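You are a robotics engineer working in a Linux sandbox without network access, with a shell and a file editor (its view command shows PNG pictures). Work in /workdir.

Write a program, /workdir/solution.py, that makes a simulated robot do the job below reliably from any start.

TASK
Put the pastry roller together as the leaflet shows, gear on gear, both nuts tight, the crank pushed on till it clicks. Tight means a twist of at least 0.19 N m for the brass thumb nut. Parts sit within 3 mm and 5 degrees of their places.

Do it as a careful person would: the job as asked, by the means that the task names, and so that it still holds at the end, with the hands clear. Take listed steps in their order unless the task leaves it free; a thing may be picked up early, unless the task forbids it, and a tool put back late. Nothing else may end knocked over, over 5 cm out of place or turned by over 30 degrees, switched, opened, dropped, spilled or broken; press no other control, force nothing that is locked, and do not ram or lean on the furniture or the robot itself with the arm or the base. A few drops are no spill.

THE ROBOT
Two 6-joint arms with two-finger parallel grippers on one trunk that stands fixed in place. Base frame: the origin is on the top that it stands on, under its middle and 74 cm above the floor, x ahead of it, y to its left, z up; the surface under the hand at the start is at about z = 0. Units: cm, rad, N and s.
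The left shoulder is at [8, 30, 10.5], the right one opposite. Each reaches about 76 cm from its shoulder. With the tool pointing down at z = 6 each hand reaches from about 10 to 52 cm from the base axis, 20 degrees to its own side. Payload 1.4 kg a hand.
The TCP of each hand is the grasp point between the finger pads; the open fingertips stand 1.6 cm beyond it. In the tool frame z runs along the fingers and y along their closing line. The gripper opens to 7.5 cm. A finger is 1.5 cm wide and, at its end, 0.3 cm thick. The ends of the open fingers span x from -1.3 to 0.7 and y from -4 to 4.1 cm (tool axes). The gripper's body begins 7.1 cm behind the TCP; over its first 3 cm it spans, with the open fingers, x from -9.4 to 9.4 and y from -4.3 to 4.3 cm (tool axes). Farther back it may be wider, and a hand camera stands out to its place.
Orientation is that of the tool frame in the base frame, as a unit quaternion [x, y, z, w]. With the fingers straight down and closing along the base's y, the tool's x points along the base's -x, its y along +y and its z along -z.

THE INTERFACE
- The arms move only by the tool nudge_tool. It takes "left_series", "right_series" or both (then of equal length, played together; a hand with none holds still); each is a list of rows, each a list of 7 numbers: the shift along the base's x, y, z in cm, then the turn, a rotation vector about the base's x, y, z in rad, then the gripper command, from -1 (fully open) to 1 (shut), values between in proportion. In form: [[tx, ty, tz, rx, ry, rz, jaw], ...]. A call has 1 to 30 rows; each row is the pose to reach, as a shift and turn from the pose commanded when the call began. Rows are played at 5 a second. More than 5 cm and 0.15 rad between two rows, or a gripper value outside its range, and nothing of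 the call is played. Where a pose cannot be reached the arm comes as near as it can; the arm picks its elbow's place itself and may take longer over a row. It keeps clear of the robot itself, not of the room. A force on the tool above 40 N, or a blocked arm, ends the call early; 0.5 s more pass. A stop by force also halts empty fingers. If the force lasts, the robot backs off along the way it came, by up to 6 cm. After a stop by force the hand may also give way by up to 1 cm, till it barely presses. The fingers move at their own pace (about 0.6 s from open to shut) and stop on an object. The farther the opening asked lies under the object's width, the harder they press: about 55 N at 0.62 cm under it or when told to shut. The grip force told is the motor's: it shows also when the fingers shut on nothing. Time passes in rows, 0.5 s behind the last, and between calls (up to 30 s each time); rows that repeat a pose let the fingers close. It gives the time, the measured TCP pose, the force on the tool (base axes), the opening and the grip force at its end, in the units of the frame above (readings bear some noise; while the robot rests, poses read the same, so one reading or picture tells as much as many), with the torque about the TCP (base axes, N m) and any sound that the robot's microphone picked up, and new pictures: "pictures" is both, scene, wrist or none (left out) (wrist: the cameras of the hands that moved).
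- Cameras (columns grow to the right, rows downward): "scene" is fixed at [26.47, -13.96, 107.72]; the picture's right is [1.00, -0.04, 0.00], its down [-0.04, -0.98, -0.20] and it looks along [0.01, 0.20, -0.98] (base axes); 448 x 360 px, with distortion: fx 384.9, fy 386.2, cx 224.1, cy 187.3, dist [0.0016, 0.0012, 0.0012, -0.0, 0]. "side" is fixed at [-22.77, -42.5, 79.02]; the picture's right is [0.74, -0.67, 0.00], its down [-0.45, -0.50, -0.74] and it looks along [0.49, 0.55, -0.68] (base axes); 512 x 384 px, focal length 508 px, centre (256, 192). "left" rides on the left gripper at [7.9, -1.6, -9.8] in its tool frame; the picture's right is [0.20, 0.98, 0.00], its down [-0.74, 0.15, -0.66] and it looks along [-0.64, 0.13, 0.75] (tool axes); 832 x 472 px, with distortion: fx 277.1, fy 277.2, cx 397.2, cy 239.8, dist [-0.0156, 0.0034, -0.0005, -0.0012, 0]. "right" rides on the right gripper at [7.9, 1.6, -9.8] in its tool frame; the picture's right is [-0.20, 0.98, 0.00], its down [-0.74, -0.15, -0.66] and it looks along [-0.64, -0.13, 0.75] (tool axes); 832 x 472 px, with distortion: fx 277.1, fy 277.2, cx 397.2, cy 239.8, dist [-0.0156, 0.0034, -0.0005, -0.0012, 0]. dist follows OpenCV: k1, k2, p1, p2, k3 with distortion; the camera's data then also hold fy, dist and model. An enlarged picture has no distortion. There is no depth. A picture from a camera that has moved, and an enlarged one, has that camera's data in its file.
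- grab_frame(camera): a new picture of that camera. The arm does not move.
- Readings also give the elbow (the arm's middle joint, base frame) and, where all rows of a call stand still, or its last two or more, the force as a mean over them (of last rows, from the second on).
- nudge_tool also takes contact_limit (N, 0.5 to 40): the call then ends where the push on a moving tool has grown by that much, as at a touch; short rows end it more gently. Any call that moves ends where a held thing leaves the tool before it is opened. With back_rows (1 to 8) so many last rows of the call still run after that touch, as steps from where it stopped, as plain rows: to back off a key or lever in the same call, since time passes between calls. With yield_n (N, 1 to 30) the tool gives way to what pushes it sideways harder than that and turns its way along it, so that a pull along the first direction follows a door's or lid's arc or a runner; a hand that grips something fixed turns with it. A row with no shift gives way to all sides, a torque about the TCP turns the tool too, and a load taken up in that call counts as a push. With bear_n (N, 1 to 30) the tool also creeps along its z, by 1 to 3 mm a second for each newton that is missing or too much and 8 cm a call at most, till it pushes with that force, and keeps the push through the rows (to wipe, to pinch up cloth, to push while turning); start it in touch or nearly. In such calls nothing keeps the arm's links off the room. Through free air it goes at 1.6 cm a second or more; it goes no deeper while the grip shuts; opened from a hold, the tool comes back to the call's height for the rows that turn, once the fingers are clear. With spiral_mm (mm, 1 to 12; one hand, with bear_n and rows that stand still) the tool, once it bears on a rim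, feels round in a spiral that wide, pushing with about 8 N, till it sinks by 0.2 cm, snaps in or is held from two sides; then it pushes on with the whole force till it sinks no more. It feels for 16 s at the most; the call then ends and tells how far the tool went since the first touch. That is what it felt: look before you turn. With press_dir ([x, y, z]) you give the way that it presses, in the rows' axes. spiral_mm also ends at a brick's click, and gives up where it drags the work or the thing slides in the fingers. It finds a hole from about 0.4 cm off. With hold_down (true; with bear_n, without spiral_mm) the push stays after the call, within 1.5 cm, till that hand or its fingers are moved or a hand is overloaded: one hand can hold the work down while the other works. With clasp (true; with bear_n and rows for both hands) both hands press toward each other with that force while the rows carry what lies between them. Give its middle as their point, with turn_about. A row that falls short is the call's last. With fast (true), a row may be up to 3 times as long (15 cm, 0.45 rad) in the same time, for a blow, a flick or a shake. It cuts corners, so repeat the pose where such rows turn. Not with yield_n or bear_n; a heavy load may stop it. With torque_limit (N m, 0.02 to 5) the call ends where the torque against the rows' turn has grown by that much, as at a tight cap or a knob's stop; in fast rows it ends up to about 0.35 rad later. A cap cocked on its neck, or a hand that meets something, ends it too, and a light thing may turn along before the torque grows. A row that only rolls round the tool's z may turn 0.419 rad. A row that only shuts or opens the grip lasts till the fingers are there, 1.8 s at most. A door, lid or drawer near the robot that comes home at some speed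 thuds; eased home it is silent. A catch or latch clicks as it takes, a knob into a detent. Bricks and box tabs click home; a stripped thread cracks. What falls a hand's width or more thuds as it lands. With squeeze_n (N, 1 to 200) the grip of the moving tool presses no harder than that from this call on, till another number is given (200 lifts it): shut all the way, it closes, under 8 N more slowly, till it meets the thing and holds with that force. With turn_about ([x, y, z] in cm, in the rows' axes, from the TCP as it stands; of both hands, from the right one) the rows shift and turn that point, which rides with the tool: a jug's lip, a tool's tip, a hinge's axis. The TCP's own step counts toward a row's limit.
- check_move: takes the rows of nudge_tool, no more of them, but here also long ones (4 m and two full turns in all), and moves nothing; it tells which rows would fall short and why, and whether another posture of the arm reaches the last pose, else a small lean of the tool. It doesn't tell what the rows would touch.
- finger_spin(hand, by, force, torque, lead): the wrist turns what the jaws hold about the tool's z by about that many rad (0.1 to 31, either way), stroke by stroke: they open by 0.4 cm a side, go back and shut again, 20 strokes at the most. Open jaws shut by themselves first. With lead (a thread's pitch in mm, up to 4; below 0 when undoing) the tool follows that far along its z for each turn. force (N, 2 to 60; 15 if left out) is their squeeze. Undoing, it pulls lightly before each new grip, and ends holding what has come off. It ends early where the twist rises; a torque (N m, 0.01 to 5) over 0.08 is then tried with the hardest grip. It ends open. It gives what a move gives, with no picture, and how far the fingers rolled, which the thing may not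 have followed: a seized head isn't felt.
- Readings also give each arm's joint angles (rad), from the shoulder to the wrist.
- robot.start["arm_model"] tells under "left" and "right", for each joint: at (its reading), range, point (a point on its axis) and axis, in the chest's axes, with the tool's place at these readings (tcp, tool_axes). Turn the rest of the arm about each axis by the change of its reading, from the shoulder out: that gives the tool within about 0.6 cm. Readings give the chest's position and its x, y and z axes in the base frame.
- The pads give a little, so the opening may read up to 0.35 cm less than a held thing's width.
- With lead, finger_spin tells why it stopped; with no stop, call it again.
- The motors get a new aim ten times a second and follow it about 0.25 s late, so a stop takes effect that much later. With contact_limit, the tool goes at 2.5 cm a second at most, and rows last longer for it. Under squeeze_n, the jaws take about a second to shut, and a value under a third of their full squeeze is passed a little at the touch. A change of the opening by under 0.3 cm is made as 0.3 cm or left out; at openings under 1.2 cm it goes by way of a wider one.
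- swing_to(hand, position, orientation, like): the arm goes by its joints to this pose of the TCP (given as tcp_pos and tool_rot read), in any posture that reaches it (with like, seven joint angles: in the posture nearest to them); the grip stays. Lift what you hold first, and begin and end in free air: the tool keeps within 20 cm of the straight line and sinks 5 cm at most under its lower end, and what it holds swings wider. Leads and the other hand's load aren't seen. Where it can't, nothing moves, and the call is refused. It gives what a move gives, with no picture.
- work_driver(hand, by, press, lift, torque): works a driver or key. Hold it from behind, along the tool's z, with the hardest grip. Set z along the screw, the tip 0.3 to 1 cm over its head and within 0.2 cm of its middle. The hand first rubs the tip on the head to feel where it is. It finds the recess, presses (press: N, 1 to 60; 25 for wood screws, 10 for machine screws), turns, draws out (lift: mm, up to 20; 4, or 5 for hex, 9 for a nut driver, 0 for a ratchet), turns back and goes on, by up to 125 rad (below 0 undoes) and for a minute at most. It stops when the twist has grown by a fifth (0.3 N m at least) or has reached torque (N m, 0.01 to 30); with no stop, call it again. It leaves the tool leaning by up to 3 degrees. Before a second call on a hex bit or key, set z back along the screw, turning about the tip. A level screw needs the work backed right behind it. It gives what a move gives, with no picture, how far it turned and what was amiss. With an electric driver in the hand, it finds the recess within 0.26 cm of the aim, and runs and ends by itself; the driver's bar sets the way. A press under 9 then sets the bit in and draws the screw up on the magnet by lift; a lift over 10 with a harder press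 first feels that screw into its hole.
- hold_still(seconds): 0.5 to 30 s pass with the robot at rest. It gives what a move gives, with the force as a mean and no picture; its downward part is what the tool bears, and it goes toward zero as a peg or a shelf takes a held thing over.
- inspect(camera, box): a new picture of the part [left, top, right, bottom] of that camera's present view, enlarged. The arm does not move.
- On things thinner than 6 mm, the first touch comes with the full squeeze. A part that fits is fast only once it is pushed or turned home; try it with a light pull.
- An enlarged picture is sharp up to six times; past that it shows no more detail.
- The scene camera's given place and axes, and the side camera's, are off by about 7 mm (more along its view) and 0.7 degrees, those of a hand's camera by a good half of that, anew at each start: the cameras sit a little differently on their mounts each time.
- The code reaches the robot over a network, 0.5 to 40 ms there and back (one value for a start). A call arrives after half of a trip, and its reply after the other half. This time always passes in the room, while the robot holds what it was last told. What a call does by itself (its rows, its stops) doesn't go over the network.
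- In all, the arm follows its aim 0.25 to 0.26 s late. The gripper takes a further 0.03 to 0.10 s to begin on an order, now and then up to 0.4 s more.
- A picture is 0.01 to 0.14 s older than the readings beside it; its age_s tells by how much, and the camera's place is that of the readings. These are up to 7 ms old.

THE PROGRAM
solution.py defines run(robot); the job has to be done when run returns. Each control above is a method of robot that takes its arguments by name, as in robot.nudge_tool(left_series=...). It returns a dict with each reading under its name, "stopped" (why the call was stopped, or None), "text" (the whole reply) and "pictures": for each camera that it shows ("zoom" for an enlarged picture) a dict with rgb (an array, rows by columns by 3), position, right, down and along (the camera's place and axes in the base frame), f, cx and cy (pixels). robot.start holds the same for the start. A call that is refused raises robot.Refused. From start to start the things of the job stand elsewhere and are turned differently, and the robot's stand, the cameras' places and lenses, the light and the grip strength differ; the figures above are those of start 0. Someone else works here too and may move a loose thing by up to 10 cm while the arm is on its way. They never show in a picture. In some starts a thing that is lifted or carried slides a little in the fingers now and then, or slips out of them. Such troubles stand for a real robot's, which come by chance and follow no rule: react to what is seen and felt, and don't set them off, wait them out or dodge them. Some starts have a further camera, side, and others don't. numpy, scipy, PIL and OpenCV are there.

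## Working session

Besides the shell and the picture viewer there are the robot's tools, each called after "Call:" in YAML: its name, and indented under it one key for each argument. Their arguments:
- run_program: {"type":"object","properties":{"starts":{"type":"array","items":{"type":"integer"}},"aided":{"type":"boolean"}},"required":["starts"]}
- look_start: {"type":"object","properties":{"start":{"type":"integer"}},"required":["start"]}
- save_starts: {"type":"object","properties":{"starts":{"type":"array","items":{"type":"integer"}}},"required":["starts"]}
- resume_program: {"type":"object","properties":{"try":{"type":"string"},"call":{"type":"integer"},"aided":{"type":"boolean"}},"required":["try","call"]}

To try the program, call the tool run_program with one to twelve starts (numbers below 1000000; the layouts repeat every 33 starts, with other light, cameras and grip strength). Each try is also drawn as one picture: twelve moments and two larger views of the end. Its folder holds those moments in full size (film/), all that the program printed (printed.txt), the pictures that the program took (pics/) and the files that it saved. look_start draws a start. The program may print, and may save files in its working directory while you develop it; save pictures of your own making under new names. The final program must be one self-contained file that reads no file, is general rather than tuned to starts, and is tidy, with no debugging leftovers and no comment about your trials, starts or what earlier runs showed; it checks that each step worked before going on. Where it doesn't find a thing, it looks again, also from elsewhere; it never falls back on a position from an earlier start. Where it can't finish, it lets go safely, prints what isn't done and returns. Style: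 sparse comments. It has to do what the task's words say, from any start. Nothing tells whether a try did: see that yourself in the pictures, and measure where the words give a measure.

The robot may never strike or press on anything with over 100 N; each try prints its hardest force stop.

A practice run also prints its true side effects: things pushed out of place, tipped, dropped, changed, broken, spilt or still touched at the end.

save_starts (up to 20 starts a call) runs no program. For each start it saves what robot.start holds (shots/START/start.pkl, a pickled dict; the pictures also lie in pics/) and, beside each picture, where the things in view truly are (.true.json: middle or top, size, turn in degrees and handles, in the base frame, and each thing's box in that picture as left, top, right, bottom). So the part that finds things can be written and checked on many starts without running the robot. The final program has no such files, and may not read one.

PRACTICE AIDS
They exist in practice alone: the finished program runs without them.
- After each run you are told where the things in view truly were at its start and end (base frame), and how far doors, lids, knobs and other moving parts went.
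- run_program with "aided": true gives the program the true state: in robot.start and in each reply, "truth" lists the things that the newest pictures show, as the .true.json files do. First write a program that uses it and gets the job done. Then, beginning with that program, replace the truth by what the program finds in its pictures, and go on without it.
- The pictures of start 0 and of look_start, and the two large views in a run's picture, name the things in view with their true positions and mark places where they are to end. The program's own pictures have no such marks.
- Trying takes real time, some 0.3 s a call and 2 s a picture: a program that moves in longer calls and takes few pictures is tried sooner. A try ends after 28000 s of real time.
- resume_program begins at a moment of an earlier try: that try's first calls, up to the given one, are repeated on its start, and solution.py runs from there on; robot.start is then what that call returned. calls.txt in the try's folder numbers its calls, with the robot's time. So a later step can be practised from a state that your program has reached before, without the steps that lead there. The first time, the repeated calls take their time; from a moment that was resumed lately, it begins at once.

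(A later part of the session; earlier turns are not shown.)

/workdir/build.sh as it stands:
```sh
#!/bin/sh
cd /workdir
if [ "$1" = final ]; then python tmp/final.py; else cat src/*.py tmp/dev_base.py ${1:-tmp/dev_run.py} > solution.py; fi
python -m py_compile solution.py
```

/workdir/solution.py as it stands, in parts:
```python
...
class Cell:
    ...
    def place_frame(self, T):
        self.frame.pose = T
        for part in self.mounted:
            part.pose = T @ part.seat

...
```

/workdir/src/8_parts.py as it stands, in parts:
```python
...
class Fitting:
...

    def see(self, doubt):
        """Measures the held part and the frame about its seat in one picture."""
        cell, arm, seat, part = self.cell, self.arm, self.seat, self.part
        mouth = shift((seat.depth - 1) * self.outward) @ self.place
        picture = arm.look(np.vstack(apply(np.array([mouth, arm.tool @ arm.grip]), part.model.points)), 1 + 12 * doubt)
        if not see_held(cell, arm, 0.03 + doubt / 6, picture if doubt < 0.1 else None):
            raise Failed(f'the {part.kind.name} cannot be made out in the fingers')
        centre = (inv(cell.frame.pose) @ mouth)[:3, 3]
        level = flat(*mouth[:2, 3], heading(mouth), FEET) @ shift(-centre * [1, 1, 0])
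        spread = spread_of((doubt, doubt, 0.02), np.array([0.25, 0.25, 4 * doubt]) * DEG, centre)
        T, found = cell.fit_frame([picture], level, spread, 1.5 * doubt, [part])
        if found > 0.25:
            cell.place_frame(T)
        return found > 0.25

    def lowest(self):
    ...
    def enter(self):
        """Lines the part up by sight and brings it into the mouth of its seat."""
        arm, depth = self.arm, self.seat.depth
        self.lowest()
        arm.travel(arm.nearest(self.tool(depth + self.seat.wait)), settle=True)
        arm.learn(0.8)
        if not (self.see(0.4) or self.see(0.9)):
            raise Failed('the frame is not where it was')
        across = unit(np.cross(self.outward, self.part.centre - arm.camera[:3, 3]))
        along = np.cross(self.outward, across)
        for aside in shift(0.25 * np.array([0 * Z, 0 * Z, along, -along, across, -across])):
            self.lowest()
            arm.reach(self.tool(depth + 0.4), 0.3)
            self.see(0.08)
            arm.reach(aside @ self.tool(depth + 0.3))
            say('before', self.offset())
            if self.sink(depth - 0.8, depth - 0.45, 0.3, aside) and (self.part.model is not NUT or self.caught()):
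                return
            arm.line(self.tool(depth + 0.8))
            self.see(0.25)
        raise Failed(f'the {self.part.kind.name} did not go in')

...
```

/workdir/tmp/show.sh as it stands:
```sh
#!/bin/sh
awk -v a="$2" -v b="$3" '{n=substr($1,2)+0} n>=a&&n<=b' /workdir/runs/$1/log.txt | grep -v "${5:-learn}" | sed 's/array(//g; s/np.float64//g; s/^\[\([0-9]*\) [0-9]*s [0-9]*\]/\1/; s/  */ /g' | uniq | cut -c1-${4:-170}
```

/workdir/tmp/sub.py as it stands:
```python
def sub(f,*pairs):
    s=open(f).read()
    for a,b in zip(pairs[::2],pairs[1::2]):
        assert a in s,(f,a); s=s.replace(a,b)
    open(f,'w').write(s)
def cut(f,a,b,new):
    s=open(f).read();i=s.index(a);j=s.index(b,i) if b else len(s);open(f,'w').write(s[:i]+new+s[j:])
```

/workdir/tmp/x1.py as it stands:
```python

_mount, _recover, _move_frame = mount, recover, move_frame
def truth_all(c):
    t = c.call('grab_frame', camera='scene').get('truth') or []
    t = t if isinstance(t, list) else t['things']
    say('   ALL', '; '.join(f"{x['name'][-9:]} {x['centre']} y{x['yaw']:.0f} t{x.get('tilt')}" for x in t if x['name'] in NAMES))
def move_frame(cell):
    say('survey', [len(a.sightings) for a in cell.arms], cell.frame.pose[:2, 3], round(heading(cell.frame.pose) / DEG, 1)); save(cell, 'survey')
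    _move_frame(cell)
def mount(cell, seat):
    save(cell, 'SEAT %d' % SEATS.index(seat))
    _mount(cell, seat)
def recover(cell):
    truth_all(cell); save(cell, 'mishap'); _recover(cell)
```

Call:
resume_program:
  try: "039_start177"
  call: 750

```text
start 177: the program ran to its end; ended at 1901 s after 49 calls; force stops 0; side effects: none; picture: runs/043_start177/film.png
truly, at the start (base frame, cm): dough roller frame middle [29.8, -17.5, 7.8], turned 161.0 degrees; brass bearing middle [22.8, 11.8, 1.3], turned -86.0 degrees; brass bearing middle [29.6, 12.3, 1.3], turned -86.0 degrees; spacer block middle [23.3, 5.5, 2.3], turned -86.0 degrees; spacer block middle [30.0, 5.9, 2.3], turned -86.0 degrees; pressure block middle [23.7, -0.9, 1.1], turned -86.0 degrees; pressure block middle [30.5, -0.5, 1.1], turned -86.0 degrees; long-axle roller middle [30.6, -48.1, 2.3], turned 178.0 degrees; short-axle roller middle [23.6, -46.9, 2.3], turned -179.0 degrees; feed table middle [39.8, -44.7, 4.2], turned -3.0 degrees; cheek cap middle [40.3, 13.2, 1.0], turned -86.0 degrees; cheek cap middle [40.7, 7.4, 1.0], turned -86.0 degrees; crank middle [40.4, -55.5, 1.5], turned 0.0 degrees; brass thumb nut middle [37.6, 0.4, 1.2], turned -86.0 degrees; brass thumb nut middle [44.1, 0.8, 1.2], turned -86.0 degrees; yellow t-shirt middle [21.2, -80.0, 2.2], its own corners (two of the hem, then the upper outer ends) [[16.1, -82.3, 0.3], [21.6, -79.4, 0.2], [24.4, -86.2, 0.1], [16.8, -68.5, 0.2]], the middle of its top edge [25.7, -76.5, 0.2], 22% lying open
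truly, at the end (base frame, cm): dough roller frame middle [32.9, -18.2, 7.8], turned 140.0 degrees; brass bearing middle [25.1, -14.3, 7.1], turned 141.0 degrees; spacer block middle [25.1, -14.3, 9.9], turned -39.0 degrees; pressure block middle [25.1, -14.4, 12.5], turned -39.0 degrees; pressure block middle [38.2, -25.2, 12.5], turned -40.0 degrees; long-axle roller middle [31.2, -19.4, 7.4], turned 50.0 degrees; short-axle roller middle [32.1, -20.1, 11.2], turned 50.0 degrees; feed table middle [35.5, -15.1, 5.3], turned -40.0 degrees; cheek cap middle [25.1, -14.4, 13.8], turned 141.0 degrees; cheek cap middle [38.3, -25.2, 13.8], turned -39.0 degrees; crank middle [20.8, -10.7, 5.2], turned 50.0 degrees; brass thumb nut middle [36.6, -27.1, 15.1], turned -140.0 degrees; brass thumb nut middle [23.5, -16.3, 15.1], turned -138.0 degrees; cream tray middle [32.5, -48.1, 0.6], turned -90.0 degrees; yellow t-shirt middle [21.2, -80.0, 2.2], its own corners (two of the hem, then the upper outer ends) [[16.1, -82.3, 0.3], [21.6, -79.4, 0.2], [24.4, -86.2, 0.1], [16.8, -68.5, 0.2]], the middle of its top edge [25.7, -76.5, 0.2], 22% lying open
```

```bash
cd /workdir && for d in runs/036_* runs/039_* runs/043_*; do echo -n "$(basename $d) "; awk '/FETCH crank/{f=1} f&&/see_frame/{print}' $d/log.txt | head -3 | sed 's/np.float64//; s/^\[[^]]*\] see_frame//' | tr -s ' ' | tr '\n' '|' | cut -c1-170; echo; done
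```

```text
036_start135  [(0.25)] [ 0.06 0.25 -0. 0.03 -0.03 1.15]| [(0.2)] [ 0.22 1.12 0. 0.11 0.02 -2.61]| [(0.55)] [-0.12 0.22 -0.11 0.21 -0.07 0.04]|

036_start136  [(0.44)] [ 0.15 0. 0.02 -0.07 -0.4 0.19]| [(0.28)] [ 0.04 0.09 -0. 0.21 0.02 -0.63]| [(0.17)] [-0.03 -0.02 0.02 -0.04 0.05 -0.12]|

036_start140  [(0.35)] [ 0.08 -0.04 0.03 -0.16 0.08 -0.08]| [(0.32)] [ 0. -0.03 0.02 -0.19 0.05 0.06]|

036_start141  [(0.37)] [ 0.1 -0.17 -0. 0.35 0.02 1.05]| [(0.25)] [-0.01 -0.01 -0.01 0.05 -0.06 0.1 ]|

036_start142  [(0.24)] [-0.21 0.46 0. -0.27 -0.02 -1.61]| [(0.26)] [-0.18 0.47 -0.01 -0.16 -0.07 -1.63]| [(0.26)] [-0.02 -0.11 0.03 0.16 0.15 0.43]|

036_start144  [(0.5)] [ 0.22 -0.03 -0.01 0.01 -0. 0.4 ]| [(0.59)] [-0.07 -0.04 0.01 0.1 0.07 0.01]|

036_start145  [(0.4)] [-0.18 -0.04 -0.02 -0.01 -0.15 -0.33]| [(0.31)] [ 0.04 0.01 0.01 0.05 0.1 -0.18]|

036_start147  [(0.58)] [-0.04 -0.1 0.09 0.04 0.38 -0.09]| [(0.49)] [-0.04 0.04 -0.03 -0.07 -0.15 0.09]|

036_start148  [(0.29)] [ 0.03 0.4 0.01 -0.22 0. -1.87]| [(0.3)] [ 0. -0.07 0.02 -0.41 -0.04 0.14]|

036_start149  [(0.45)] [-0.18 0.08 0. -0.11 0.01 -0.07]| [(0.36)] [ 0.03 -0.06 0.03 -0.12 0.11 0.38]|

036_start167  [(0.53)] [-0.05 0.32 0.05 -0.18 0.22 -0.34]| [(0.3)] [ 0.03 0.13 -0.09 -0.14 -0.52 -0.59]|

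036_start171  [(0.52)] [-0.13 0.17 -0.01 -0.03 -0.04 0. ]| [(0.47)] [-0. -0.08 -0.01 -0.04 -0.12 0.06]|

039_start173  [(0.38)] [ 0.02 0.17 0.07 -0.5 0.28 0.4 ]| [(0.4)] [ 0.02 0. -0.04 0.04 -0.2 -0.15]|

039_start174  [(0.34)] [ 0.03 0.22 0.01 0.04 0.04 -0.47]| [(0.37)] [-0.04 0.01 0.01 0.23 0.05 0.06]|

039_start175  [(0.47)] [-0.2 0.11 -0.02 -0.28 -0.15 -0.45]| [(0.4)] [ 0.05 0.06 -0. 0.06 0.08 -0.23]|

039_start176  [(0.36)] [-0.21 0.05 -0.02 -0.33 -0.13 -0.1 ]| [(0.38)] [ 0. 0.04 0.02 0.3 0.14 -0.25]|

039_start177  [(0.41)] [ 0. 0.12 -0.11 0.19 -0.4 0.1 ]| [(0.46)] [-0.02 0.01 -0.03 -0.03 -0.16 -0.24]| [(0.53)] [-0.09 -0. 0.01 -0.05 -0.17 -0.06]|

039_start178  [(0.29)] [-0.21 0.17 0.02 -0.29 -0.02 -0.88]| [(0.35)] [-0.03 -0.13 0.05 0.09 0.26 0.54]|

039_start179  [(0.27)] [-0.13 0.25 -0.01 -0.06 -0.03 -1.27]| [(0.29)] [-0.06 -0.02 0.08 -0.23 0.28 0.15]|

039_start180  [(0.43)] [-0.03 -0.3 0.04 -0.08 0.11 1.3 ]| [(0.39)] [-0.05 0.07 -0.02 0. -0.07 -0.27]|

039_start181  [(0.35)] [-0.08 0.11 -0.01 0.09 0.03 -0.08]| [(0.31)] [-0.01 -0.01 0.04 -0.08 0.21 0.2 ]|

039_start182  [(0.47)] [-0.19 -0.05 -0. -0.37 -0.05 -0.04]| [(0.4)] [ 0.01 0.05 0.01 0.16 0.01 -0.45]|

039_start183  [(0.62)] [ 0.11 -0.16 0.02 -0.04 0.08 0.25]| [(0.61)] [ 0.04 0.01 0.02 0.04 0.13 -0.06]|

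039_start193  [(0.07)] [ 0.03 -0.06 -0. 0.01 -0.02 0.55]| [(0.15)] [-0.53 0.27 -0.02 0.08 -0.07 -1.82]| [(0.43)] [-0.05 -0.08 0.01 -0.21 -0.28 -0.06]|

043_start177  [(0.55)] [-0.18 -0.12 0.02 0. 0.2 0.18]| [(0.64)] [ 0.07 0.12 0.01 0.16 -0.04 -0.39]|
```

```bash
cd /workdir/tmp && cat > ed.py <<'EOF'
from sub import *
f='../src/8_parts.py'
sub(f,'''    def see(self, doubt):
''','''    def see(self, doubt, least=0.25):
''')
sub(f,'''        if found > 0.25:
            cell.place_frame(T)
        return found > 0.25
''','''        if found > least:
            cell.place_frame(T)
        return found > least
''')
sub(f,'''        if not (self.see(0.4) or self.see(0.9)):
''','''        if not (self.see(0.4, max(0.25 * self.cell.caution, 0.14)) or self.see(0.9)):
            self.cell.caution *= 0.8
''')
EOF
python ed.py; cd ..; ./build.sh final; awk 'length>120' solution.py; ./build.sh tmp/x1.py; df -h /workdir | tail -1
```

```text
2184 lines
/dev/vda        252G   17G   65G  21% /
```

Call:
run_program:
  starts: [193,226,201,205,185,204,184,186,187,188,189,190]

```text
start 193: the program ran to its end; ended at 1518 s after 637 calls; force stops 0; side effects: none; picture: runs/044_start193/film.png
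truly, at the start (base frame, cm): dough roller frame middle [27.5, 10.0, 7.8], turned -139.0 degrees; brass bearing middle [24.0, 43.4, 1.3], turned -90.0 degrees; brass bearing middle [30.8, 43.4, 1.3], turned -90.0 degrees; spacer block middle [24.0, 37.0, 2.3], turned -90.0 degrees; spacer block middle [30.8, 37.0, 2.3], turned -90.0 degrees; pressure block middle [24.0, 30.6, 1.1], turned -90.0 degrees; pressure block middle [30.8, 30.6, 1.1], turned -90.0 degrees; long-axle roller middle [32.5, -20.5, 2.3], turned 179.0 degrees; short-axle roller middle [25.5, -19.3, 2.3], turned -179.0 degrees; feed table middle [39.9, -10.2, 4.0], turned 74.0 degrees; cheek cap middle [41.5, 43.6, 1.0], turned -90.0 degrees; cheek cap middle [41.5, 37.8, 1.0], turned -90.0 degrees; crank middle [42.2, -28.0, 1.5], turned 0.0 degrees; brass thumb nut middle [38.0, 31.0, 1.2], turned -90.0 degrees; brass thumb nut middle [44.5, 31.0, 1.2], turned -90.0 degrees; grey tray middle [34.5, 37.0, 0.6], turned -90.0 degrees
truly, at the end (base frame, cm): dough roller frame middle [28.0, 10.6, 7.8], turned 69.0 degrees; brass bearing middle [29.2, 19.2, 7.1], turned -111.0 degrees; brass bearing middle [23.1, 3.4, 7.1], turned -111.0 degrees; spacer block middle [29.2, 19.2, 9.9], turned 69.0 degrees; spacer block middle [23.0, 3.4, 9.9], turned -111.0 degrees; pressure block middle [29.2, 19.2, 12.5], turned 69.0 degrees; pressure block middle [23.0, 3.4, 12.5], turned -111.0 degrees; long-axle roller middle [26.4, 11.9, 7.4], turned -21.0 degrees; short-axle roller middle [25.9, 10.7, 11.2], turned -21.0 degrees; feed table middle [31.6, 9.2, 5.3], turned 69.0 degrees; cheek cap middle [23.1, 3.4, 13.8], turned -112.0 degrees; cheek cap middle [29.2, 19.2, 13.8], turned -112.0 degrees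; crank middle [31.3, 24.6, 5.2], turned 159.0 degrees; brass thumb nut middle [20.7, 4.3, 15.1], turned -81.0 degrees; brass thumb nut middle [26.9, 20.2, 15.1], turned -43.0 degrees; yellow t-shirt middle [21.2, -50.0, 2.2], its own corners (two of the hem, then the upper outer ends) [[16.1, -52.3, 0.3], [21.6, -49.4, 0.2], [24.4, -56.2, 0.1], [16.8, -38.5, 0.2]], the middle of its top edge [25.7, -46.5, 0.2], 22% lying open
The pastry roller is put together.

start 226: the program ran to its end; ended at 1627 s after 689 calls; force stops 0; side effects: none; picture: runs/044_start226/film.png
truly, at the start (base frame, cm): dough roller frame middle [27.5, 10.0, 7.8], turned -139.0 degrees; brass bearing middle [24.0, 43.4, 1.3], turned -90.0 degrees; brass bearing middle [30.8, 43.4, 1.3], turned -90.0 degrees; spacer block middle [24.0, 37.0, 2.3], turned -90.0 degrees; spacer block middle [30.8, 37.0, 2.3], turned -90.0 degrees; pressure block middle [24.0, 30.6, 1.1], turned -90.0 degrees; pressure block middle [30.8, 30.6, 1.1], turned -90.0 degrees; long-axle roller middle [32.5, -20.5, 2.3], turned 179.0 degrees; short-axle roller middle [25.5, -19.3, 2.3], turned -179.0 degrees; feed table middle [39.9, -10.2, 4.0], turned 74.0 degrees; cheek cap middle [41.5, 43.6, 1.0], turned -90.0 degrees; cheek cap middle [41.5, 37.8, 1.0], turned -90.0 degrees; crank middle [42.2, -28.0, 1.5], turned 0.0 degrees; brass thumb nut middle [38.0, 31.0, 1.2], turned -90.0 degrees; brass thumb nut middle [44.5, 31.0, 1.2], turned -90.0 degrees; grey tray middle [34.5, 37.0, 0.6], turned -90.0 degrees
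truly, at the end (base frame, cm): dough roller frame middle [22.3, 4.2, 7.8], turned 16.0 degrees; brass bearing middle [13.6, 3.8, 7.1], turned -164.0 degrees; brass bearing middle [29.9, 8.6, 7.1], turned -163.0 degrees; spacer block middle [30.0, 8.5, 9.9], turned 16.0 degrees; spacer block middle [13.6, 3.7, 9.9], turned -164.0 degrees; pressure block middle [29.9, 8.6, 12.5], turned 16.0 degrees; pressure block middle [13.6, 3.8, 12.5], turned -163.0 degrees; long-axle roller middle [22.3, 6.4, 7.4], turned -74.0 degrees; short-axle roller middle [21.1, 5.9, 11.2], turned -74.0 degrees; feed table middle [23.5, 0.4, 5.3], turned 16.0 degrees; cheek cap middle [29.9, 8.6, 13.8], turned -163.0 degrees; cheek cap middle [13.6, 3.7, 13.8], turned -164.0 degrees; crank middle [35.4, 10.1, 5.2], turned -74.0 degrees; brass thumb nut middle [12.9, 6.2, 15.1], turned 155.0 degrees; brass thumb nut middle [29.2, 11.0, 15.1], turned -91.0 degrees; yellow t-shirt middle [21.2, -50.0, 2.2], its own corners (two of the hem, then the upper outer ends) [[16.1, -52.3, 0.3], [21.6, -49.4, 0.2], [24.4, -56.2, 0.1], [16.8, -38.5, 0.2]], the middle of its top edge [25.7, -46.5, 0.2], 22% lying open
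The pastry roller is put together.

start 201: the program ran to its end; ended at 1536 s after 667 calls; force stops 0; side effects: none; picture: runs/044_start201/film.png
truly, at the start (base frame, cm): dough roller frame middle [32.0, 10.5, 7.8], turned 144.0 degrees; brass bearing middle [24.0, 43.4, 1.3], turned -90.0 degrees; brass bearing middle [30.8, 43.4, 1.3], turned -90.0 degrees; spacer block middle [24.0, 37.0, 2.3], turned -90.0 degrees; spacer block middle [30.8, 37.0, 2.3], turned -90.0 degrees; pressure block middle [24.0, 30.6, 1.1], turned -90.0 degrees; pressure block middle [30.8, 30.6, 1.1], turned -90.0 degrees; long-axle roller middle [30.4, -21.8, 2.3], turned -173.0 degrees; short-axle roller middle [23.4, -21.5, 2.3], turned -173.0 degrees; feed table middle [40.2, -15.0, 4.2], turned -83.0 degrees; cheek cap middle [41.5, 43.6, 1.0], turned -90.0 degrees; cheek cap middle [41.5, 37.8, 1.0], turned -90.0 degrees; crank middle [41.0, -28.0, 1.5], turned 7.0 degrees; brass thumb nut middle [38.0, 31.0, 1.2], turned -90.0 degrees; brass thumb nut middle [44.5, 31.0, 1.2], turned -90.0 degrees; grey tray middle [34.5, 37.0, 0.6], turned -90.0 degrees
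truly, at the end (base frame, cm): dough roller frame middle [26.8, 8.8, 7.8], turned 58.0 degrees; brass bearing middle [20.6, 2.5, 7.1], turned -122.0 degrees; brass bearing middle [29.6, 17.0, 7.1], turned -122.0 degrees; spacer block middle [29.6, 17.1, 9.9], turned 58.0 degrees; spacer block middle [20.6, 2.6, 9.9], turned -122.0 degrees; pressure block middle [29.6, 17.0, 12.5], turned 59.0 degrees; pressure block middle [20.6, 2.5, 12.5], turned -122.0 degrees; long-axle roller middle [25.5, 10.2, 7.4], turned -32.0 degrees; short-axle roller middle [24.7, 9.3, 11.2], turned -32.0 degrees; feed table middle [30.2, 6.6, 5.3], turned -122.0 degrees; cheek cap middle [29.5, 17.0, 13.8], turned -122.0 degrees; cheek cap middle [20.6, 2.6, 13.8], turned -122.0 degrees; crank middle [32.5, 21.9, 5.2], turned 148.0 degrees; brass thumb nut middle [27.5, 18.4, 15.1], turned -130.0 degrees; brass thumb nut middle [18.5, 3.9, 15.1], turned -113.0 degrees; yellow t-shirt middle [21.2, -50.0, 2.2], its own corners (two of the hem, then the upper outer ends) [[16.1, -52.3, 0.3], [21.6, -49.4, 0.2], [24.4, -56.2, 0.1], [16.8, -38.5, 0.2]], the middle of its top edge [25.7, -46.5, 0.2], 22% lying open
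The pastry roller is put together.

start 205: the program ran to its end; ended at 1377 s after 614 calls; force stops 0; side effects: none; picture: runs/044_start205/film.png
truly, at the start (base frame, cm): dough roller frame middle [30.1, -17.3, 7.8], turned 153.0 degrees; brass bearing middle [23.5, 13.5, 1.3], turned -92.0 degrees; brass bearing middle [30.3, 13.3, 1.3], turned -92.0 degrees; spacer block middle [23.3, 7.1, 2.3], turned -92.0 degrees; spacer block middle [30.1, 6.9, 2.3], turned -92.0 degrees; pressure block middle [23.1, 0.7, 1.1], turned -92.0 degrees; pressure block middle [29.9, 0.5, 1.1], turned -92.0 degrees; long-axle roller middle [29.0, -48.7, 2.3], turned 175.0 degrees; short-axle roller middle [22.2, -46.9, 2.3], turned 174.0 degrees; feed table middle [40.0, -44.2, 4.2], turned -95.0 degrees; cheek cap middle [41.0, 13.2, 1.0], turned -92.0 degrees; cheek cap middle [40.8, 7.4, 1.0], turned -92.0 degrees; crank middle [38.0, -57.1, 1.5], turned -5.0 degrees; brass thumb nut middle [37.1, 0.7, 1.2], turned -92.0 degrees; brass thumb nut middle [43.6, 0.5, 1.2], turned -92.0 degrees; roller leaflet middle [60.1, -23.9, 13.3], turned -90.0 degrees
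truly, at the end (base frame, cm): dough roller frame middle [33.6, -19.6, 7.8], turned 121.0 degrees; brass bearing middle [36.3, -28.0, 7.1], turned 121.0 degrees; brass bearing middle [27.5, -13.4, 7.1], turned -59.0 degrees; spacer block middle [27.5, -13.3, 9.9], turned -59.0 degrees; spacer block middle [36.3, -28.0, 9.9], turned -59.0 degrees; pressure block middle [27.5, -13.4, 12.5], turned -59.0 degrees; pressure block middle [36.3, -28.0, 12.5], turned -59.0 degrees; long-axle roller middle [31.4, -20.0, 7.4], turned 31.0 degrees; short-axle roller middle [32.2, -21.1, 11.2], turned 31.0 degrees; feed table middle [37.0, -17.6, 5.3], turned -59.0 degrees; cheek cap middle [27.5, -13.4, 13.8], turned -58.0 degrees; cheek cap middle [36.3, -28.0, 13.8], turned -59.0 degrees; crank middle [24.4, -8.3, 5.2], turned -148.0 degrees; brass thumb nut middle [34.1, -29.2, 15.1], turned -101.0 degrees; brass thumb nut middle [25.3, -14.7, 15.1], turned -92.0 degrees; cream tray middle [30.9, -48.9, 0.6], turned -95.0 degrees
The pastry roller is put together.

start 185: the program ran to its end; ended at 1302 s after 595 calls; force stops 0; side effects: none; picture: runs/044_start185/film.png
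truly, at the start (base frame, cm): dough roller frame middle [29.3, -19.1, 7.8], turned -10.0 degrees; brass bearing middle [23.3, 12.4, 1.3], turned -90.0 degrees; brass bearing middle [30.1, 12.4, 1.3], turned -90.0 degrees; spacer block middle [23.2, 6.0, 2.3], turned -90.0 degrees; spacer block middle [30.0, 6.0, 2.3], turned -90.0 degrees; pressure block middle [23.2, -0.4, 1.1], turned -90.0 degrees; pressure block middle [30.0, -0.4, 1.1], turned -90.0 degrees; long-axle roller middle [30.1, -48.3, 2.3], turned 170.0 degrees; short-axle roller middle [23.3, -46.1, 2.3], turned 173.0 degrees; feed table middle [44.8, -49.3, 4.0], turned -14.0 degrees; cheek cap middle [40.8, 12.5, 1.0], turned -90.0 degrees; cheek cap middle [40.7, 6.7, 1.0], turned -90.0 degrees; crank middle [38.6, -57.1, 1.5], turned -8.0 degrees; brass thumb nut middle [37.2, -0.1, 1.2], turned -90.0 degrees; brass thumb nut middle [43.7, -0.1, 1.2], turned -90.0 degrees; yellow t-shirt middle [21.2, -80.0, 2.2], its own corners (two of the hem, then the upper outer ends) [[16.1, -82.3, 0.3], [21.6, -79.4, 0.2], [24.4, -86.2, 0.1], [16.8, -68.5, 0.2]], the middle of its top edge [25.7, -76.5, 0.2], 22% lying open
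truly, at the end (base frame, cm): dough roller frame middle [22.5, -17.2, 7.8], turned -26.0 degrees; brass bearing middle [15.7, -11.6, 7.1], turned -26.0 degrees; brass bearing middle [31.0, -19.1, 7.1], turned -26.0 degrees; spacer block middle [15.7, -11.6, 9.9], turned -26.0 degrees; spacer block middle [31.0, -19.1, 9.9], turned -26.0 degrees; pressure block middle [31.0, -19.1, 12.5], turned -26.0 degrees; pressure block middle [15.7, -11.6, 12.5], turned -26.0 degrees; long-axle roller middle [23.9, -15.7, 7.4], turned -116.0 degrees; short-axle roller middle [22.9, -15.1, 11.2], turned 64.0 degrees; feed table middle [20.7, -20.8, 5.3], turned -26.0 degrees; cheek cap middle [31.0, -19.1, 13.8], turned -26.0 degrees; cheek cap middle [15.7, -11.6, 13.8], turned -26.0 degrees; crank middle [36.2, -21.4, 5.2], turned 64.0 degrees; brass thumb nut middle [16.9, -9.4, 15.1], turned -108.0 degrees; brass thumb nut middle [32.1, -16.9, 15.1], turned -176.0 degrees; cream tray middle [32.0, -48.6, 0.6], turned -98.0 degrees
The pastry roller is put together.

start 204: the program ran to its end; ended at 1327 s after 567 calls; force stops 0; side effects: none; picture: runs/044_start204/film.png
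truly, at the start (base frame, cm): dough roller frame middle [35.9, 18.8, 7.8], turned 19.0 degrees; brass bearing middle [24.0, 53.4, 1.3], turned -90.0 degrees; brass bearing middle [30.8, 53.4, 1.3], turned -90.0 degrees; spacer block middle [24.0, 47.0, 2.3], turned -90.0 degrees; spacer block middle [30.8, 47.0, 2.3], turned -90.0 degrees; pressure block middle [24.0, 40.6, 1.1], turned -90.0 degrees; pressure block middle [30.8, 40.6, 1.1], turned -90.0 degrees; long-axle roller middle [30.9, -11.9, 2.3], turned -176.0 degrees; short-axle roller middle [23.8, -11.2, 2.3], turned -175.0 degrees; feed table middle [42.4, -3.3, 4.2], turned -104.0 degrees; cheek cap middle [41.5, 53.6, 1.0], turned -90.0 degrees; cheek cap middle [41.5, 47.8, 1.0], turned -90.0 degrees; crank middle [41.1, -18.6, 1.5], turned 4.0 degrees; brass thumb nut middle [38.0, 41.0, 1.2], turned -90.0 degrees; brass thumb nut middle [44.5, 41.0, 1.2], turned -90.0 degrees; cream tray middle [32.9, -11.7, 0.6], turned -86.0 degrees
truly, at the end (base frame, cm): dough roller frame middle [31.8, 17.9, 7.8], turned 62.0 degrees; brass bearing middle [26.1, 11.3, 7.1], turned -118.0 degrees; brass bearing middle [34.1, 26.3, 7.1], turned -118.0 degrees; spacer block middle [26.1, 11.3, 9.9], turned -118.0 degrees; spacer block middle [34.1, 26.3, 9.9], turned -118.0 degrees; pressure block middle [34.0, 26.3, 12.5], turned -118.0 degrees; pressure block middle [26.0, 11.3, 12.5], turned -118.0 degrees; long-axle roller middle [30.4, 19.3, 7.4], turned -28.0 degrees; short-axle roller middle [29.9, 18.3, 11.2], turned -28.0 degrees; feed table middle [35.4, 16.1, 5.3], turned -118.0 degrees; cheek cap middle [26.1, 11.3, 13.8], turned -119.0 degrees; cheek cap middle [34.1, 26.3, 13.8], turned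 -119.0 degrees; crank middle [36.7, 31.3, 5.2], turned 152.0 degrees; brass thumb nut middle [23.9, 12.5, 15.1], turned 78.0 degrees; brass thumb nut middle [31.9, 27.5, 15.1], turned 151.0 degrees; yellow t-shirt middle [21.2, -40.0, 2.2], its own corners (two of the hem, then the upper outer ends) [[16.1, -42.3, 0.3], [21.6, -39.4, 0.2], [24.4, -46.2, 0.1], [16.8, -28.5, 0.2]], the middle of its top edge [25.7, -36.5, 0.2], 22% lying open
The pastry roller is put together.

start 184: the program ran to its end; ended at 1542 s after 690 calls; force stops 0; side effects: none; picture: runs/044_start184/film.png
truly, at the start (base frame, cm): dough roller frame middle [35.8, 12.3, 7.8], turned -36.0 degrees; brass bearing middle [24.0, 43.4, 1.3], turned -90.0 degrees; brass bearing middle [30.8, 43.4, 1.3], turned -90.0 degrees; spacer block middle [24.0, 37.0, 2.3], turned -90.0 degrees; spacer block middle [30.8, 37.0, 2.3], turned -90.0 degrees; pressure block middle [24.0, 30.6, 1.1], turned -90.0 degrees; pressure block middle [30.8, 30.6, 1.1], turned -90.0 degrees; long-axle roller middle [29.8, -17.7, 2.3], turned 178.0 degrees; short-axle roller middle [22.9, -16.2, 2.3], turned 177.0 degrees; feed table middle [40.5, -12.6, 4.2], turned -92.0 degrees; cheek cap middle [41.5, 43.6, 1.0], turned -90.0 degrees; cheek cap middle [41.5, 37.8, 1.0], turned -90.0 degrees; crank middle [39.2, -25.5, 1.5], turned -2.0 degrees; brass thumb nut middle [38.0, 31.0, 1.2], turned -90.0 degrees; brass thumb nut middle [44.5, 31.0, 1.2], turned -90.0 degrees; grey tray middle [34.5, 37.0, 0.6], turned -90.0 degrees
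truly, at the end (base frame, cm): dough roller frame middle [28.0, 10.4, 7.8], turned 40.0 degrees; brass bearing middle [33.2, 17.5, 7.1], turned -139.0 degrees; spacer block middle [33.1, 17.4, 9.9], turned 40.0 degrees; spacer block middle [20.2, 6.4, 9.9], turned -140.0 degrees; pressure block middle [33.2, 17.4, 12.5], turned 40.0 degrees; pressure block middle [20.2, 6.4, 12.5], turned -140.0 degrees; long-axle roller middle [27.2, 12.3, 7.4], turned -50.0 degrees; short-axle roller middle [26.2, 11.5, 11.2], turned -49.0 degrees; feed table middle [30.6, 7.4, 5.3], turned -140.0 degrees; cheek cap middle [20.2, 6.4, 13.8], turned -140.0 degrees; cheek cap middle [33.1, 17.4, 13.8], turned -139.0 degrees; crank middle [37.5, 21.1, 5.2], turned 131.0 degrees; brass thumb nut middle [31.6, 19.4, 15.1], turned 114.0 degrees; brass thumb nut middle [18.6, 8.4, 15.1], turned -177.0 degrees; yellow t-shirt middle [21.2, -50.0, 2.2], its own corners (two of the hem, then the upper outer ends) [[16.1, -52.3, 0.3], [21.6, -49.4, 0.2], [24.4, -56.2, 0.1], [16.8, -38.5, 0.2]], the middle of its top edge [25.7, -46.5, 0.2], 22% lying open; grey tray middle [34.5, 37.0, 0.6], turned -90.0 degrees
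Mishap: the pressure block is not where it was.
The pastry roller is put together.

start 186: the program ran to its end; ended at 1760 s after 773 calls; force stops 0; side effects: none; picture: runs/044_start186/film.png
truly, at the start (base frame, cm): dough roller frame middle [33.3, 9.5, 7.8], turned 157.0 degrees; brass bearing middle [23.7, 43.3, 1.3], turned -95.0 degrees; brass bearing middle [30.5, 42.8, 1.3], turned -95.0 degrees; spacer block middle [23.2, 36.9, 2.3], turned -95.0 degrees; spacer block middle [29.9, 36.4, 2.3], turned -95.0 degrees; pressure block middle [22.6, 30.6, 1.1], turned -95.0 degrees; pressure block middle [29.4, 30.0, 1.1], turned -95.0 degrees; long-axle roller middle [29.1, -18.1, 2.3], turned -179.0 degrees; short-axle roller middle [22.1, -17.0, 2.3], turned -180.0 degrees; feed table middle [39.5, -12.4, 4.2], turned -89.0 degrees; cheek cap middle [41.1, 42.1, 1.0], turned -95.0 degrees; cheek cap middle [40.7, 36.3, 1.0], turned -95.0 degrees; crank middle [38.9, -25.4, 1.5], turned 1.0 degrees; brass thumb nut middle [36.6, 29.8, 1.2], turned -95.0 degrees; brass thumb nut middle [43.1, 29.3, 1.2], turned -95.0 degrees; grey tray middle [33.6, 36.1, 0.6], turned -95.0 degrees
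truly, at the end (base frame, cm): dough roller frame middle [29.3, 11.5, 7.8], turned 67.0 degrees; brass bearing middle [30.6, 20.0, 7.1], turned -112.0 degrees; brass bearing middle [24.1, 4.3, 7.1], turned -112.0 degrees; spacer block middle [30.7, 20.1, 9.9], turned 68.0 degrees; spacer block middle [24.1, 4.4, 9.9], turned -113.0 degrees; pressure block middle [30.7, 20.0, 12.5], turned 68.0 degrees; pressure block middle [24.1, 4.4, 12.5], turned -113.0 degrees; long-axle roller middle [27.7, 12.7, 7.4], turned -23.0 degrees; short-axle roller middle [27.2, 11.8, 11.2], turned 157.0 degrees; feed table middle [32.9, 10.0, 5.3], turned -112.0 degrees; cheek cap middle [24.1, 4.4, 13.8], turned -112.0 degrees; cheek cap middle [30.6, 20.1, 13.8], turned -112.0 degrees; crank middle [32.8, 25.3, 5.2], turned 158.0 degrees; brass thumb nut middle [21.8, 5.4, 15.1], turned -101.0 degrees; brass thumb nut middle [28.4, 21.1, 15.1], turned -103.0 degrees; yellow t-shirt middle [21.2, -50.0, 2.2], its own corners (two of the hem, then the upper outer ends) [[16.1, -52.3, 0.3], [21.6, -49.4, 0.2], [24.4, -56.2, 0.1], [16.8, -38.5, 0.2]], the middle of its top edge [25.7, -46.5, 0.2], 22% lying open
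Mishap: the frame is not where it was.
The pastry roller is put together.

start 187: the program ran to its end; ended at 1466 s after 660 calls; force stops 0; side effects: none; picture: runs/044_start187/film.png
truly, at the start (base frame, cm): dough roller frame middle [29.4, 7.3, 7.8], turned 100.0 degrees; brass bearing middle [23.1, 43.3, 1.3], turned -87.0 degrees; brass bearing middle [29.9, 43.6, 1.3], turned -87.0 degrees; spacer block middle [23.4, 36.9, 2.3], turned -87.0 degrees; spacer block middle [30.2, 37.2, 2.3], turned -87.0 degrees; pressure block middle [23.8, 30.5, 1.1], turned -87.0 degrees; pressure block middle [30.6, 30.8, 1.1], turned -87.0 degrees; long-axle roller middle [31.3, -19.9, 2.3], turned 180.0 degrees; short-axle roller middle [24.3, -18.7, 2.3], turned -179.0 degrees; feed table middle [40.8, -11.3, 4.2], turned 162.0 degrees; cheek cap middle [40.6, 44.4, 1.0], turned -87.0 degrees; cheek cap middle [40.9, 38.6, 1.0], turned -87.0 degrees; crank middle [41.0, -27.4, 1.5], turned 0.0 degrees; brass thumb nut middle [37.7, 31.6, 1.2], turned -87.0 degrees; brass thumb nut middle [44.2, 31.9, 1.2], turned -87.0 degrees; grey tray middle [33.9, 37.4, 0.6], turned -87.0 degrees
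truly, at the end (base frame, cm): dough roller frame middle [29.9, 10.2, 7.8], turned 57.0 degrees; brass bearing middle [32.9, 18.4, 7.1], turned -123.0 degrees; brass bearing middle [23.6, 4.1, 7.1], turned -123.0 degrees; spacer block middle [32.8, 18.3, 9.9], turned 57.0 degrees; spacer block middle [23.5, 4.1, 9.9], turned -123.0 degrees; pressure block middle [32.8, 18.3, 12.5], turned -123.0 degrees; pressure block middle [23.5, 4.2, 12.5], turned -123.0 degrees; long-axle roller middle [28.6, 11.8, 7.4], turned -33.0 degrees; short-axle roller middle [27.9, 10.7, 11.2], turned -33.0 degrees; feed table middle [33.3, 8.0, 5.3], turned -123.0 degrees; cheek cap middle [23.6, 4.1, 13.8], turned -123.0 degrees; cheek cap middle [32.9, 18.3, 13.8], turned -123.0 degrees; crank middle [35.9, 23.2, 5.2], turned 147.0 degrees; brass thumb nut middle [30.7, 19.8, 15.1], turned -48.0 degrees; brass thumb nut middle [21.5, 5.5, 15.1], turned -97.0 degrees; yellow t-shirt middle [21.2, -50.0, 2.2], its own corners (two of the hem, then the upper outer ends) [[16.1, -52.3, 0.3], [21.6, -49.4, 0.2], [24.4, -56.2, 0.1], [16.8, -38.5, 0.2]], the middle of its top edge [25.7, -46.5, 0.2], 22% lying open
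The pastry roller is put together.

start 188: the program ran to its end; ended at 1434 s after 624 calls; force stops 0; side effects: none; picture: runs/044_start188/film.png
truly, at the start (base frame, cm): dough roller frame middle [35.9, 11.4, 7.8], turned 68.0 degrees; brass bearing middle [24.0, 43.4, 1.3], turned -90.0 degrees; brass bearing middle [30.8, 43.4, 1.3], turned -90.0 degrees; spacer block middle [24.0, 37.0, 2.3], turned -90.0 degrees; spacer block middle [30.8, 37.0, 2.3], turned -90.0 degrees; pressure block middle [24.0, 30.6, 1.1], turned -90.0 degrees; pressure block middle [30.8, 30.6, 1.1], turned -90.0 degrees; long-axle roller middle [29.1, -19.4, 2.3], turned 173.0 degrees; short-axle roller middle [22.2, -17.5, 2.3], turned 175.0 degrees; feed table middle [39.2, -16.6, 4.2], turned 4.0 degrees; cheek cap middle [41.5, 43.6, 1.0], turned -90.0 degrees; cheek cap middle [41.5, 37.8, 1.0], turned -90.0 degrees; crank middle [38.0, -27.8, 1.5], turned -6.0 degrees; brass thumb nut middle [38.0, 31.0, 1.2], turned -90.0 degrees; brass thumb nut middle [44.5, 31.0, 1.2], turned -90.0 degrees; grey tray middle [34.5, 37.0, 0.6], turned -90.0 degrees
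truly, at the end (base frame, cm): dough roller frame middle [31.6, 10.2, 7.8], turned 50.0 degrees; brass bearing middle [35.5, 17.9, 7.1], turned -130.0 degrees; brass bearing middle [24.6, 4.9, 7.1], turned -130.0 degrees; spacer block middle [35.5, 17.9, 9.9], turned 50.0 degrees; spacer block middle [24.6, 4.9, 9.9], turned -130.0 degrees; pressure block middle [35.6, 18.0, 12.5], turned -130.0 degrees; pressure block middle [24.6, 4.9, 12.5], turned -130.0 degrees; long-axle roller middle [30.5, 11.9, 7.4], turned -40.0 degrees; short-axle roller middle [29.7, 11.0, 11.2], turned -40.0 degrees; feed table middle [34.7, 7.6, 5.3], turned 50.0 degrees; cheek cap middle [35.5, 17.9, 13.8], turned -130.0 degrees; cheek cap middle [24.6, 4.9, 13.8], turned -130.0 degrees; crank middle [39.0, 22.5, 5.2], turned 140.0 degrees; brass thumb nut middle [33.6, 19.6, 15.1], turned -157.0 degrees; brass thumb nut middle [22.7, 6.6, 15.1], turned 142.0 degrees; yellow t-shirt middle [21.2, -50.0, 2.2], its own corners (two of the hem, then the upper outer ends) [[16.1, -52.3, 0.3], [21.6, -49.4, 0.2], [24.4, -56.2, 0.1], [16.8, -38.5, 0.2]], the middle of its top edge [25.7, -46.5, 0.2], 22% lying open
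The pastry roller is put together.

start 189: the program ran to its end; ended at 1632 s after 700 calls; force stops 0; side effects: none; picture: runs/044_start189/film.png
truly, at the start (base frame, cm): dough roller frame middle [29.4, 9.9, 7.8], turned 179.0 degrees; brass bearing middle [24.0, 43.4, 1.3], turned -90.0 degrees; brass bearing middle [30.8, 43.4, 1.3], turned -90.0 degrees; spacer block middle [24.0, 37.0, 2.3], turned -90.0 degrees; spacer block middle [30.8, 37.0, 2.3], turned -90.0 degrees; pressure block middle [24.0, 30.6, 1.1], turned -90.0 degrees; pressure block middle [30.8, 30.6, 1.1], turned -90.0 degrees; long-axle roller middle [30.9, -19.0, 2.3], turned 173.0 degrees; short-axle roller middle [24.0, -17.1, 2.3], turned 175.0 degrees; feed table middle [44.2, -16.1, 4.2], turned 89.0 degrees; cheek cap middle [41.5, 43.6, 1.0], turned -90.0 degrees; cheek cap middle [41.5, 37.8, 1.0], turned -90.0 degrees; crank middle [39.8, -27.4, 1.5], turned -6.0 degrees; brass thumb nut middle [38.0, 31.0, 1.2], turned -90.0 degrees; brass thumb nut middle [44.5, 31.0, 1.2], turned -90.0 degrees; grey tray middle [34.5, 37.0, 0.6], turned -90.0 degrees
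truly, at the end (base frame, cm): dough roller frame middle [31.5, 9.8, 7.8], turned 60.0 degrees; brass bearing middle [25.5, 3.4, 7.1], turned -120.0 degrees; brass bearing middle [34.0, 18.1, 7.1], turned -120.0 degrees; spacer block middle [34.0, 18.2, 9.9], turned 60.0 degrees; spacer block middle [25.5, 3.4, 9.9], turned -120.0 degrees; pressure block middle [34.0, 18.1, 12.5], turned 60.0 degrees; pressure block middle [25.4, 3.4, 12.5], turned -120.0 degrees; long-axle roller middle [30.1, 11.2, 7.4], turned -30.0 degrees; short-axle roller middle [29.5, 10.3, 11.2], turned -30.0 degrees; feed table middle [34.9, 7.8, 5.3], turned 60.0 degrees; cheek cap middle [34.0, 18.1, 13.8], turned -120.0 degrees; cheek cap middle [25.5, 3.5, 13.8], turned -120.0 degrees; crank middle [36.8, 23.1, 5.2], turned 150.0 degrees; brass thumb nut middle [31.8, 19.4, 15.1], turned -52.0 degrees; brass thumb nut middle [23.3, 4.7, 15.1], turned -115.0 degrees; yellow t-shirt middle [21.2, -50.0, 2.2], its own corners (two of the hem, then the upper outer ends) [[16.1, -52.3, 0.3], [21.6, -49.4, 0.2], [24.4, -56.2, 0.1], [16.8, -38.5, 0.2]], the middle of its top edge [25.7, -46.5, 0.2], 22% lying open
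Mishap: the long roller is not where it was.
The pastry roller is put together.

start 190: the program ran to its end; ended at 1539 s after 706 calls; force stops 0; side effects: none; picture: runs/044_start190/film.png
truly, at the start (base frame, cm): dough roller frame middle [37.1, 10.3, 7.8], turned -113.0 degrees; brass bearing middle [23.5, 44.0, 1.3], turned -92.0 degrees; brass bearing middle [30.3, 43.7, 1.3], turned -92.0 degrees; spacer block middle [23.3, 37.6, 2.3], turned -92.0 degrees; spacer block middle [30.1, 37.3, 2.3], turned -92.0 degrees; pressure block middle [23.0, 31.2, 1.1], turned -92.0 degrees; pressure block middle [29.8, 30.9, 1.1], turned -92.0 degrees; long-axle roller middle [32.5, -20.5, 2.3], turned 180.0 degrees; short-axle roller middle [25.5, -19.3, 2.3], turned 179.0 degrees; feed table middle [43.0, -15.0, 4.2], turned -90.0 degrees; cheek cap middle [41.0, 43.4, 1.0], turned -92.0 degrees; cheek cap middle [40.8, 37.7, 1.0], turned -92.0 degrees; crank middle [42.2, -28.0, 1.5], turned 0.0 degrees; brass thumb nut middle [37.0, 31.0, 1.2], turned -92.0 degrees; brass thumb nut middle [43.5, 30.7, 1.2], turned -92.0 degrees; grey tray middle [33.8, 37.2, 0.6], turned -92.0 degrees
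truly, at the end (base frame, cm): dough roller frame middle [20.0, 5.0, 7.8], turned 19.0 degrees; brass bearing middle [11.3, 4.1, 7.1], turned -161.0 degrees; brass bearing middle [27.5, 9.6, 7.1], turned -161.0 degrees; spacer block middle [27.4, 9.6, 9.9], turned -161.0 degrees; spacer block middle [11.3, 4.2, 9.9], turned -161.0 degrees; pressure block middle [27.4, 9.6, 12.5], turned 19.0 degrees; pressure block middle [11.3, 4.2, 12.5], turned -161.0 degrees; long-axle roller middle [19.9, 7.0, 7.4], turned -71.0 degrees; short-axle roller middle [18.8, 6.7, 11.2], turned -71.0 degrees; feed table middle [21.4, 1.2, 5.3], turned -161.0 degrees; cheek cap middle [27.4, 9.6, 13.8], turned -161.0 degrees; cheek cap middle [11.3, 4.1, 13.8], turned -161.0 degrees; crank middle [32.8, 11.4, 5.2], turned 109.0 degrees; brass thumb nut middle [26.6, 12.0, 15.1], turned -90.0 degrees; brass thumb nut middle [10.6, 6.5, 15.1], turned -171.0 degrees; yellow t-shirt middle [21.2, -50.0, 2.2], its own corners (two of the hem, then the upper outer ends) [[16.1, -52.3, 0.3], [21.6, -49.4, 0.2], [24.4, -56.2, 0.1], [16.8, -38.5, 0.2]], the middle of its top edge [25.7, -46.5, 0.2], 22% lying open
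Mishap: the fingers did not close on the spacer.
The pastry roller is put together.
```

```bash
cd /workdir; for s in 186 190; do echo == $s; grep -v "learn\|rezero" runs/044_start$s/log.txt | grep -B9 -A16 "Mishap" | cut -c1-220; done
```

```text
== 186
[720 1623s 2660] see_frame [np.float64(0.2)] [ 0.04  0.14  0.01  0.01  0.06 -0.98]
[722 1623s 2662] see_held 0.18 0.47 [-0.01  0.    0.01  0.1   0.16 -0.05] 182
[722 1623s 2662] see_held 0.2 0.47 [-0.    0.    0.    0.09  0.14 -0.04] 182
[722 1623s 2662] see_held 0.2 0.47 [-0.    0.    0.    0.09  0.14 -0.04] 181
[722 1623s 2662] see_held 0.3 0.47 [-0.    0.    0.    0.08  0.1  -0.  ] 180
[722 1623s 2662] see_held 0.3 0.47 [-0.    0.    0.    0.07  0.09 -0.  ] 179
[722 1623s 2662] see_held 0.6 0.48 [-0.01  0.    0.01  0.1   0.17 -0.05] 182
[722 1623s 2662] see_held 0.6 0.48 [-0.01  0.    0.01  0.1   0.17 -0.05] 182
[722 1623s 2662] see_frame [np.float64(0.22)] [-0.31  1.    0.    0.03  0.02 -4.56]
[722 1623s 2662] PRINT Mishap: the frame is not where it was.
[723 1623s 2664]    ALL 
[723 1623s 2664] saved mishap
[728 1636s 2680] see_frame [np.float64(0.54)] [-0.08 -0.1   0.04 -0.07 -0.29 -0.27]
[734 1660s 2712] see_held 0.1 0.43 [-0.01  0.02 -0.03  0.54  0.18 -0.23] 166
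[734 1660s 2712] see_held 0.2 0.47 [-0.02  0.   -0.21  0.84 -1.77 -0.13] 181
[734 1660s 2712] see_held 0.2 0.47 [-0.02  0.   -0.21  0.83 -1.77 -0.13] 181
[734 1660s 2712] see_held 0.3 0.47 [-0.02  0.   -0.2   0.81 -1.76 -0.13] 181
[734 1660s 2712] see_held 0.3 0.47 [-0.02  0.   -0.21  0.82 -1.76 -0.13] 180
[734 1660s 2713] see_held 0.6 0.47 [-0.02  0.   -0.21  0.88 -1.77 -0.12] 181
[734 1660s 2713] see_held 0.6 0.47 [-0.02  0.   -0.21  0.88 -1.78 -0.12] 181
[735 1666s 2720] laid [-0.21  0.05  0.25]
[741 1679s 2734] found crank [(array([29.04, 38.81,  1.15]), array([-0., -0.,  1.]), 1.14)]
[746 1699s 2754] found crank [(array([29.09, 38.81,  1.51]), array([-0.,  0.,  1.]), 1.12)]
[746 1699s 2754] FETCH crank left [5.04 4.4  0.94] [-0.34  0.   -0.94] [-15.   0.   0.] False
[749 1708s 2763] confirm crank 0.52 0.73 [ 0.04  0.09 -0.14  0.   -0.   -0.  ]
[751 1714s 2768] gripped 2.09 [0.01 0.01 0.2 ]
== 190
[261 685s 1056] lowest [0.4 0.4 0.4 0.4 0.4 0.4 0.4 0.4 0.4 0.4] 0.4452085076580845
[261 685s 1056] seated 0.0
[262 687s 1059] after [-0.03  0.07  2.27] [0.7, -3.2, 1.0]
[263 688s 1062] after [-0.03  0.05  0.09] [1.2, -3.3, 4.6]
[266 692s 1067] gauge spacer 0.58 [ 0.03  0.03  0.01  0.03 -0.17  0.12] [0.04 0.09 0.07]
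[266 692s 1067] saved SEAT 5
[266 692s 1069] FETCH spacer left [0.   0.03 3.28] [ 0.    0.17 -0.98] [0. 0. 0.] (array([24.79, 39.24]), np.float64(31.25335399736189))
[268 700s 1078] confirm spacer 0.57 0.96 [-0.05  0.25  0.1   0.01 -0.    0.01]
[270 706s 1083] gripped 0.0 [-0.06 -0.06 -0.05]
[271 708s 1084] PRINT Mishap: the fingers did not close on the spacer.
[272 708s 1085]    ALL 
[272 708s 1085] saved mishap
[278 721s 1099] see_frame [np.float64(0.49)] [ 0.02 -0.01 -0.03 -0.14  0.13  0.05]
[287 751s 1126] confirm pressure block 0.58 0.9 [-0.06  0.09  0.   -0.    0.   -0.  ]
[287 751s 1127] confirm pressure block 0.65 0.86 [-0.05  0.08 -0.01 -0.    0.   -0.01]
[287 751s 1131] found spacer [(array([32.18, 37.09,  2.34]), array([-0., -0.,  1.]), 1.3), (array([32.17, 37.09,  2.34]), array([-0., -0.,  1.]), 1.3), (array([32.17, 37.09,  2.35]), array([-0., -0.,  1.]), 1.3), (array(
[291 768s 1149] found spacer [(array([32.24, 37.14,  2.3 ]), array([0., 0., 1.]), 1.28), (array([32.24, 37.14,  2.3 ]), array([0., 0., 1.]), 1.28), (array([32.22, 37.12,  2.22]), array([ 0.,  0., -1.]), 1.18), (array([32
[291 768s 1150] FETCH spacer left [0.   0.37 3.28] [-0.   -0.17 -0.98] [0. 0. 0.] False
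[293 777s 1159] confirm spacer 0.69 0.99 [-0.08  0.05  0.07  0.    0.   -0.  ]
[295 783s 1165] gripped 2.62 [-0.03  0.02  0.04]
[296 783s 1165] see_held 0.15 0.72 [-0.02  0.01 -0.06  0.44  0.17  0.3 ] 202
[297 785s 1168] lowest [0.62 0.62 0.62 0.62 0.62 0.62 0.62 0.62 0.62 0.62] 0.44518972090459696
[301 793s 1183] see_held 0.09666666666666666 0.7 [-0.01  0.    0.02 -0.78 -0.06 -0.26] 208
[301 793s 1183] see_frame [np.float64(0.56)] [ 0.07 -0.01 -0.03 -0.   -0.16  0.09]
[301 793s 1183] lowest [0.6 0.6 0.6 0.6 0.6 0.6 0.6 0.6 0.6 0.6] 0.434293926461246
[303 798s 1191] see_held 0.043333333333333335 0.67 [ 0.   -0.01 -0.   -0.05 -0.01  0.04] 195
```

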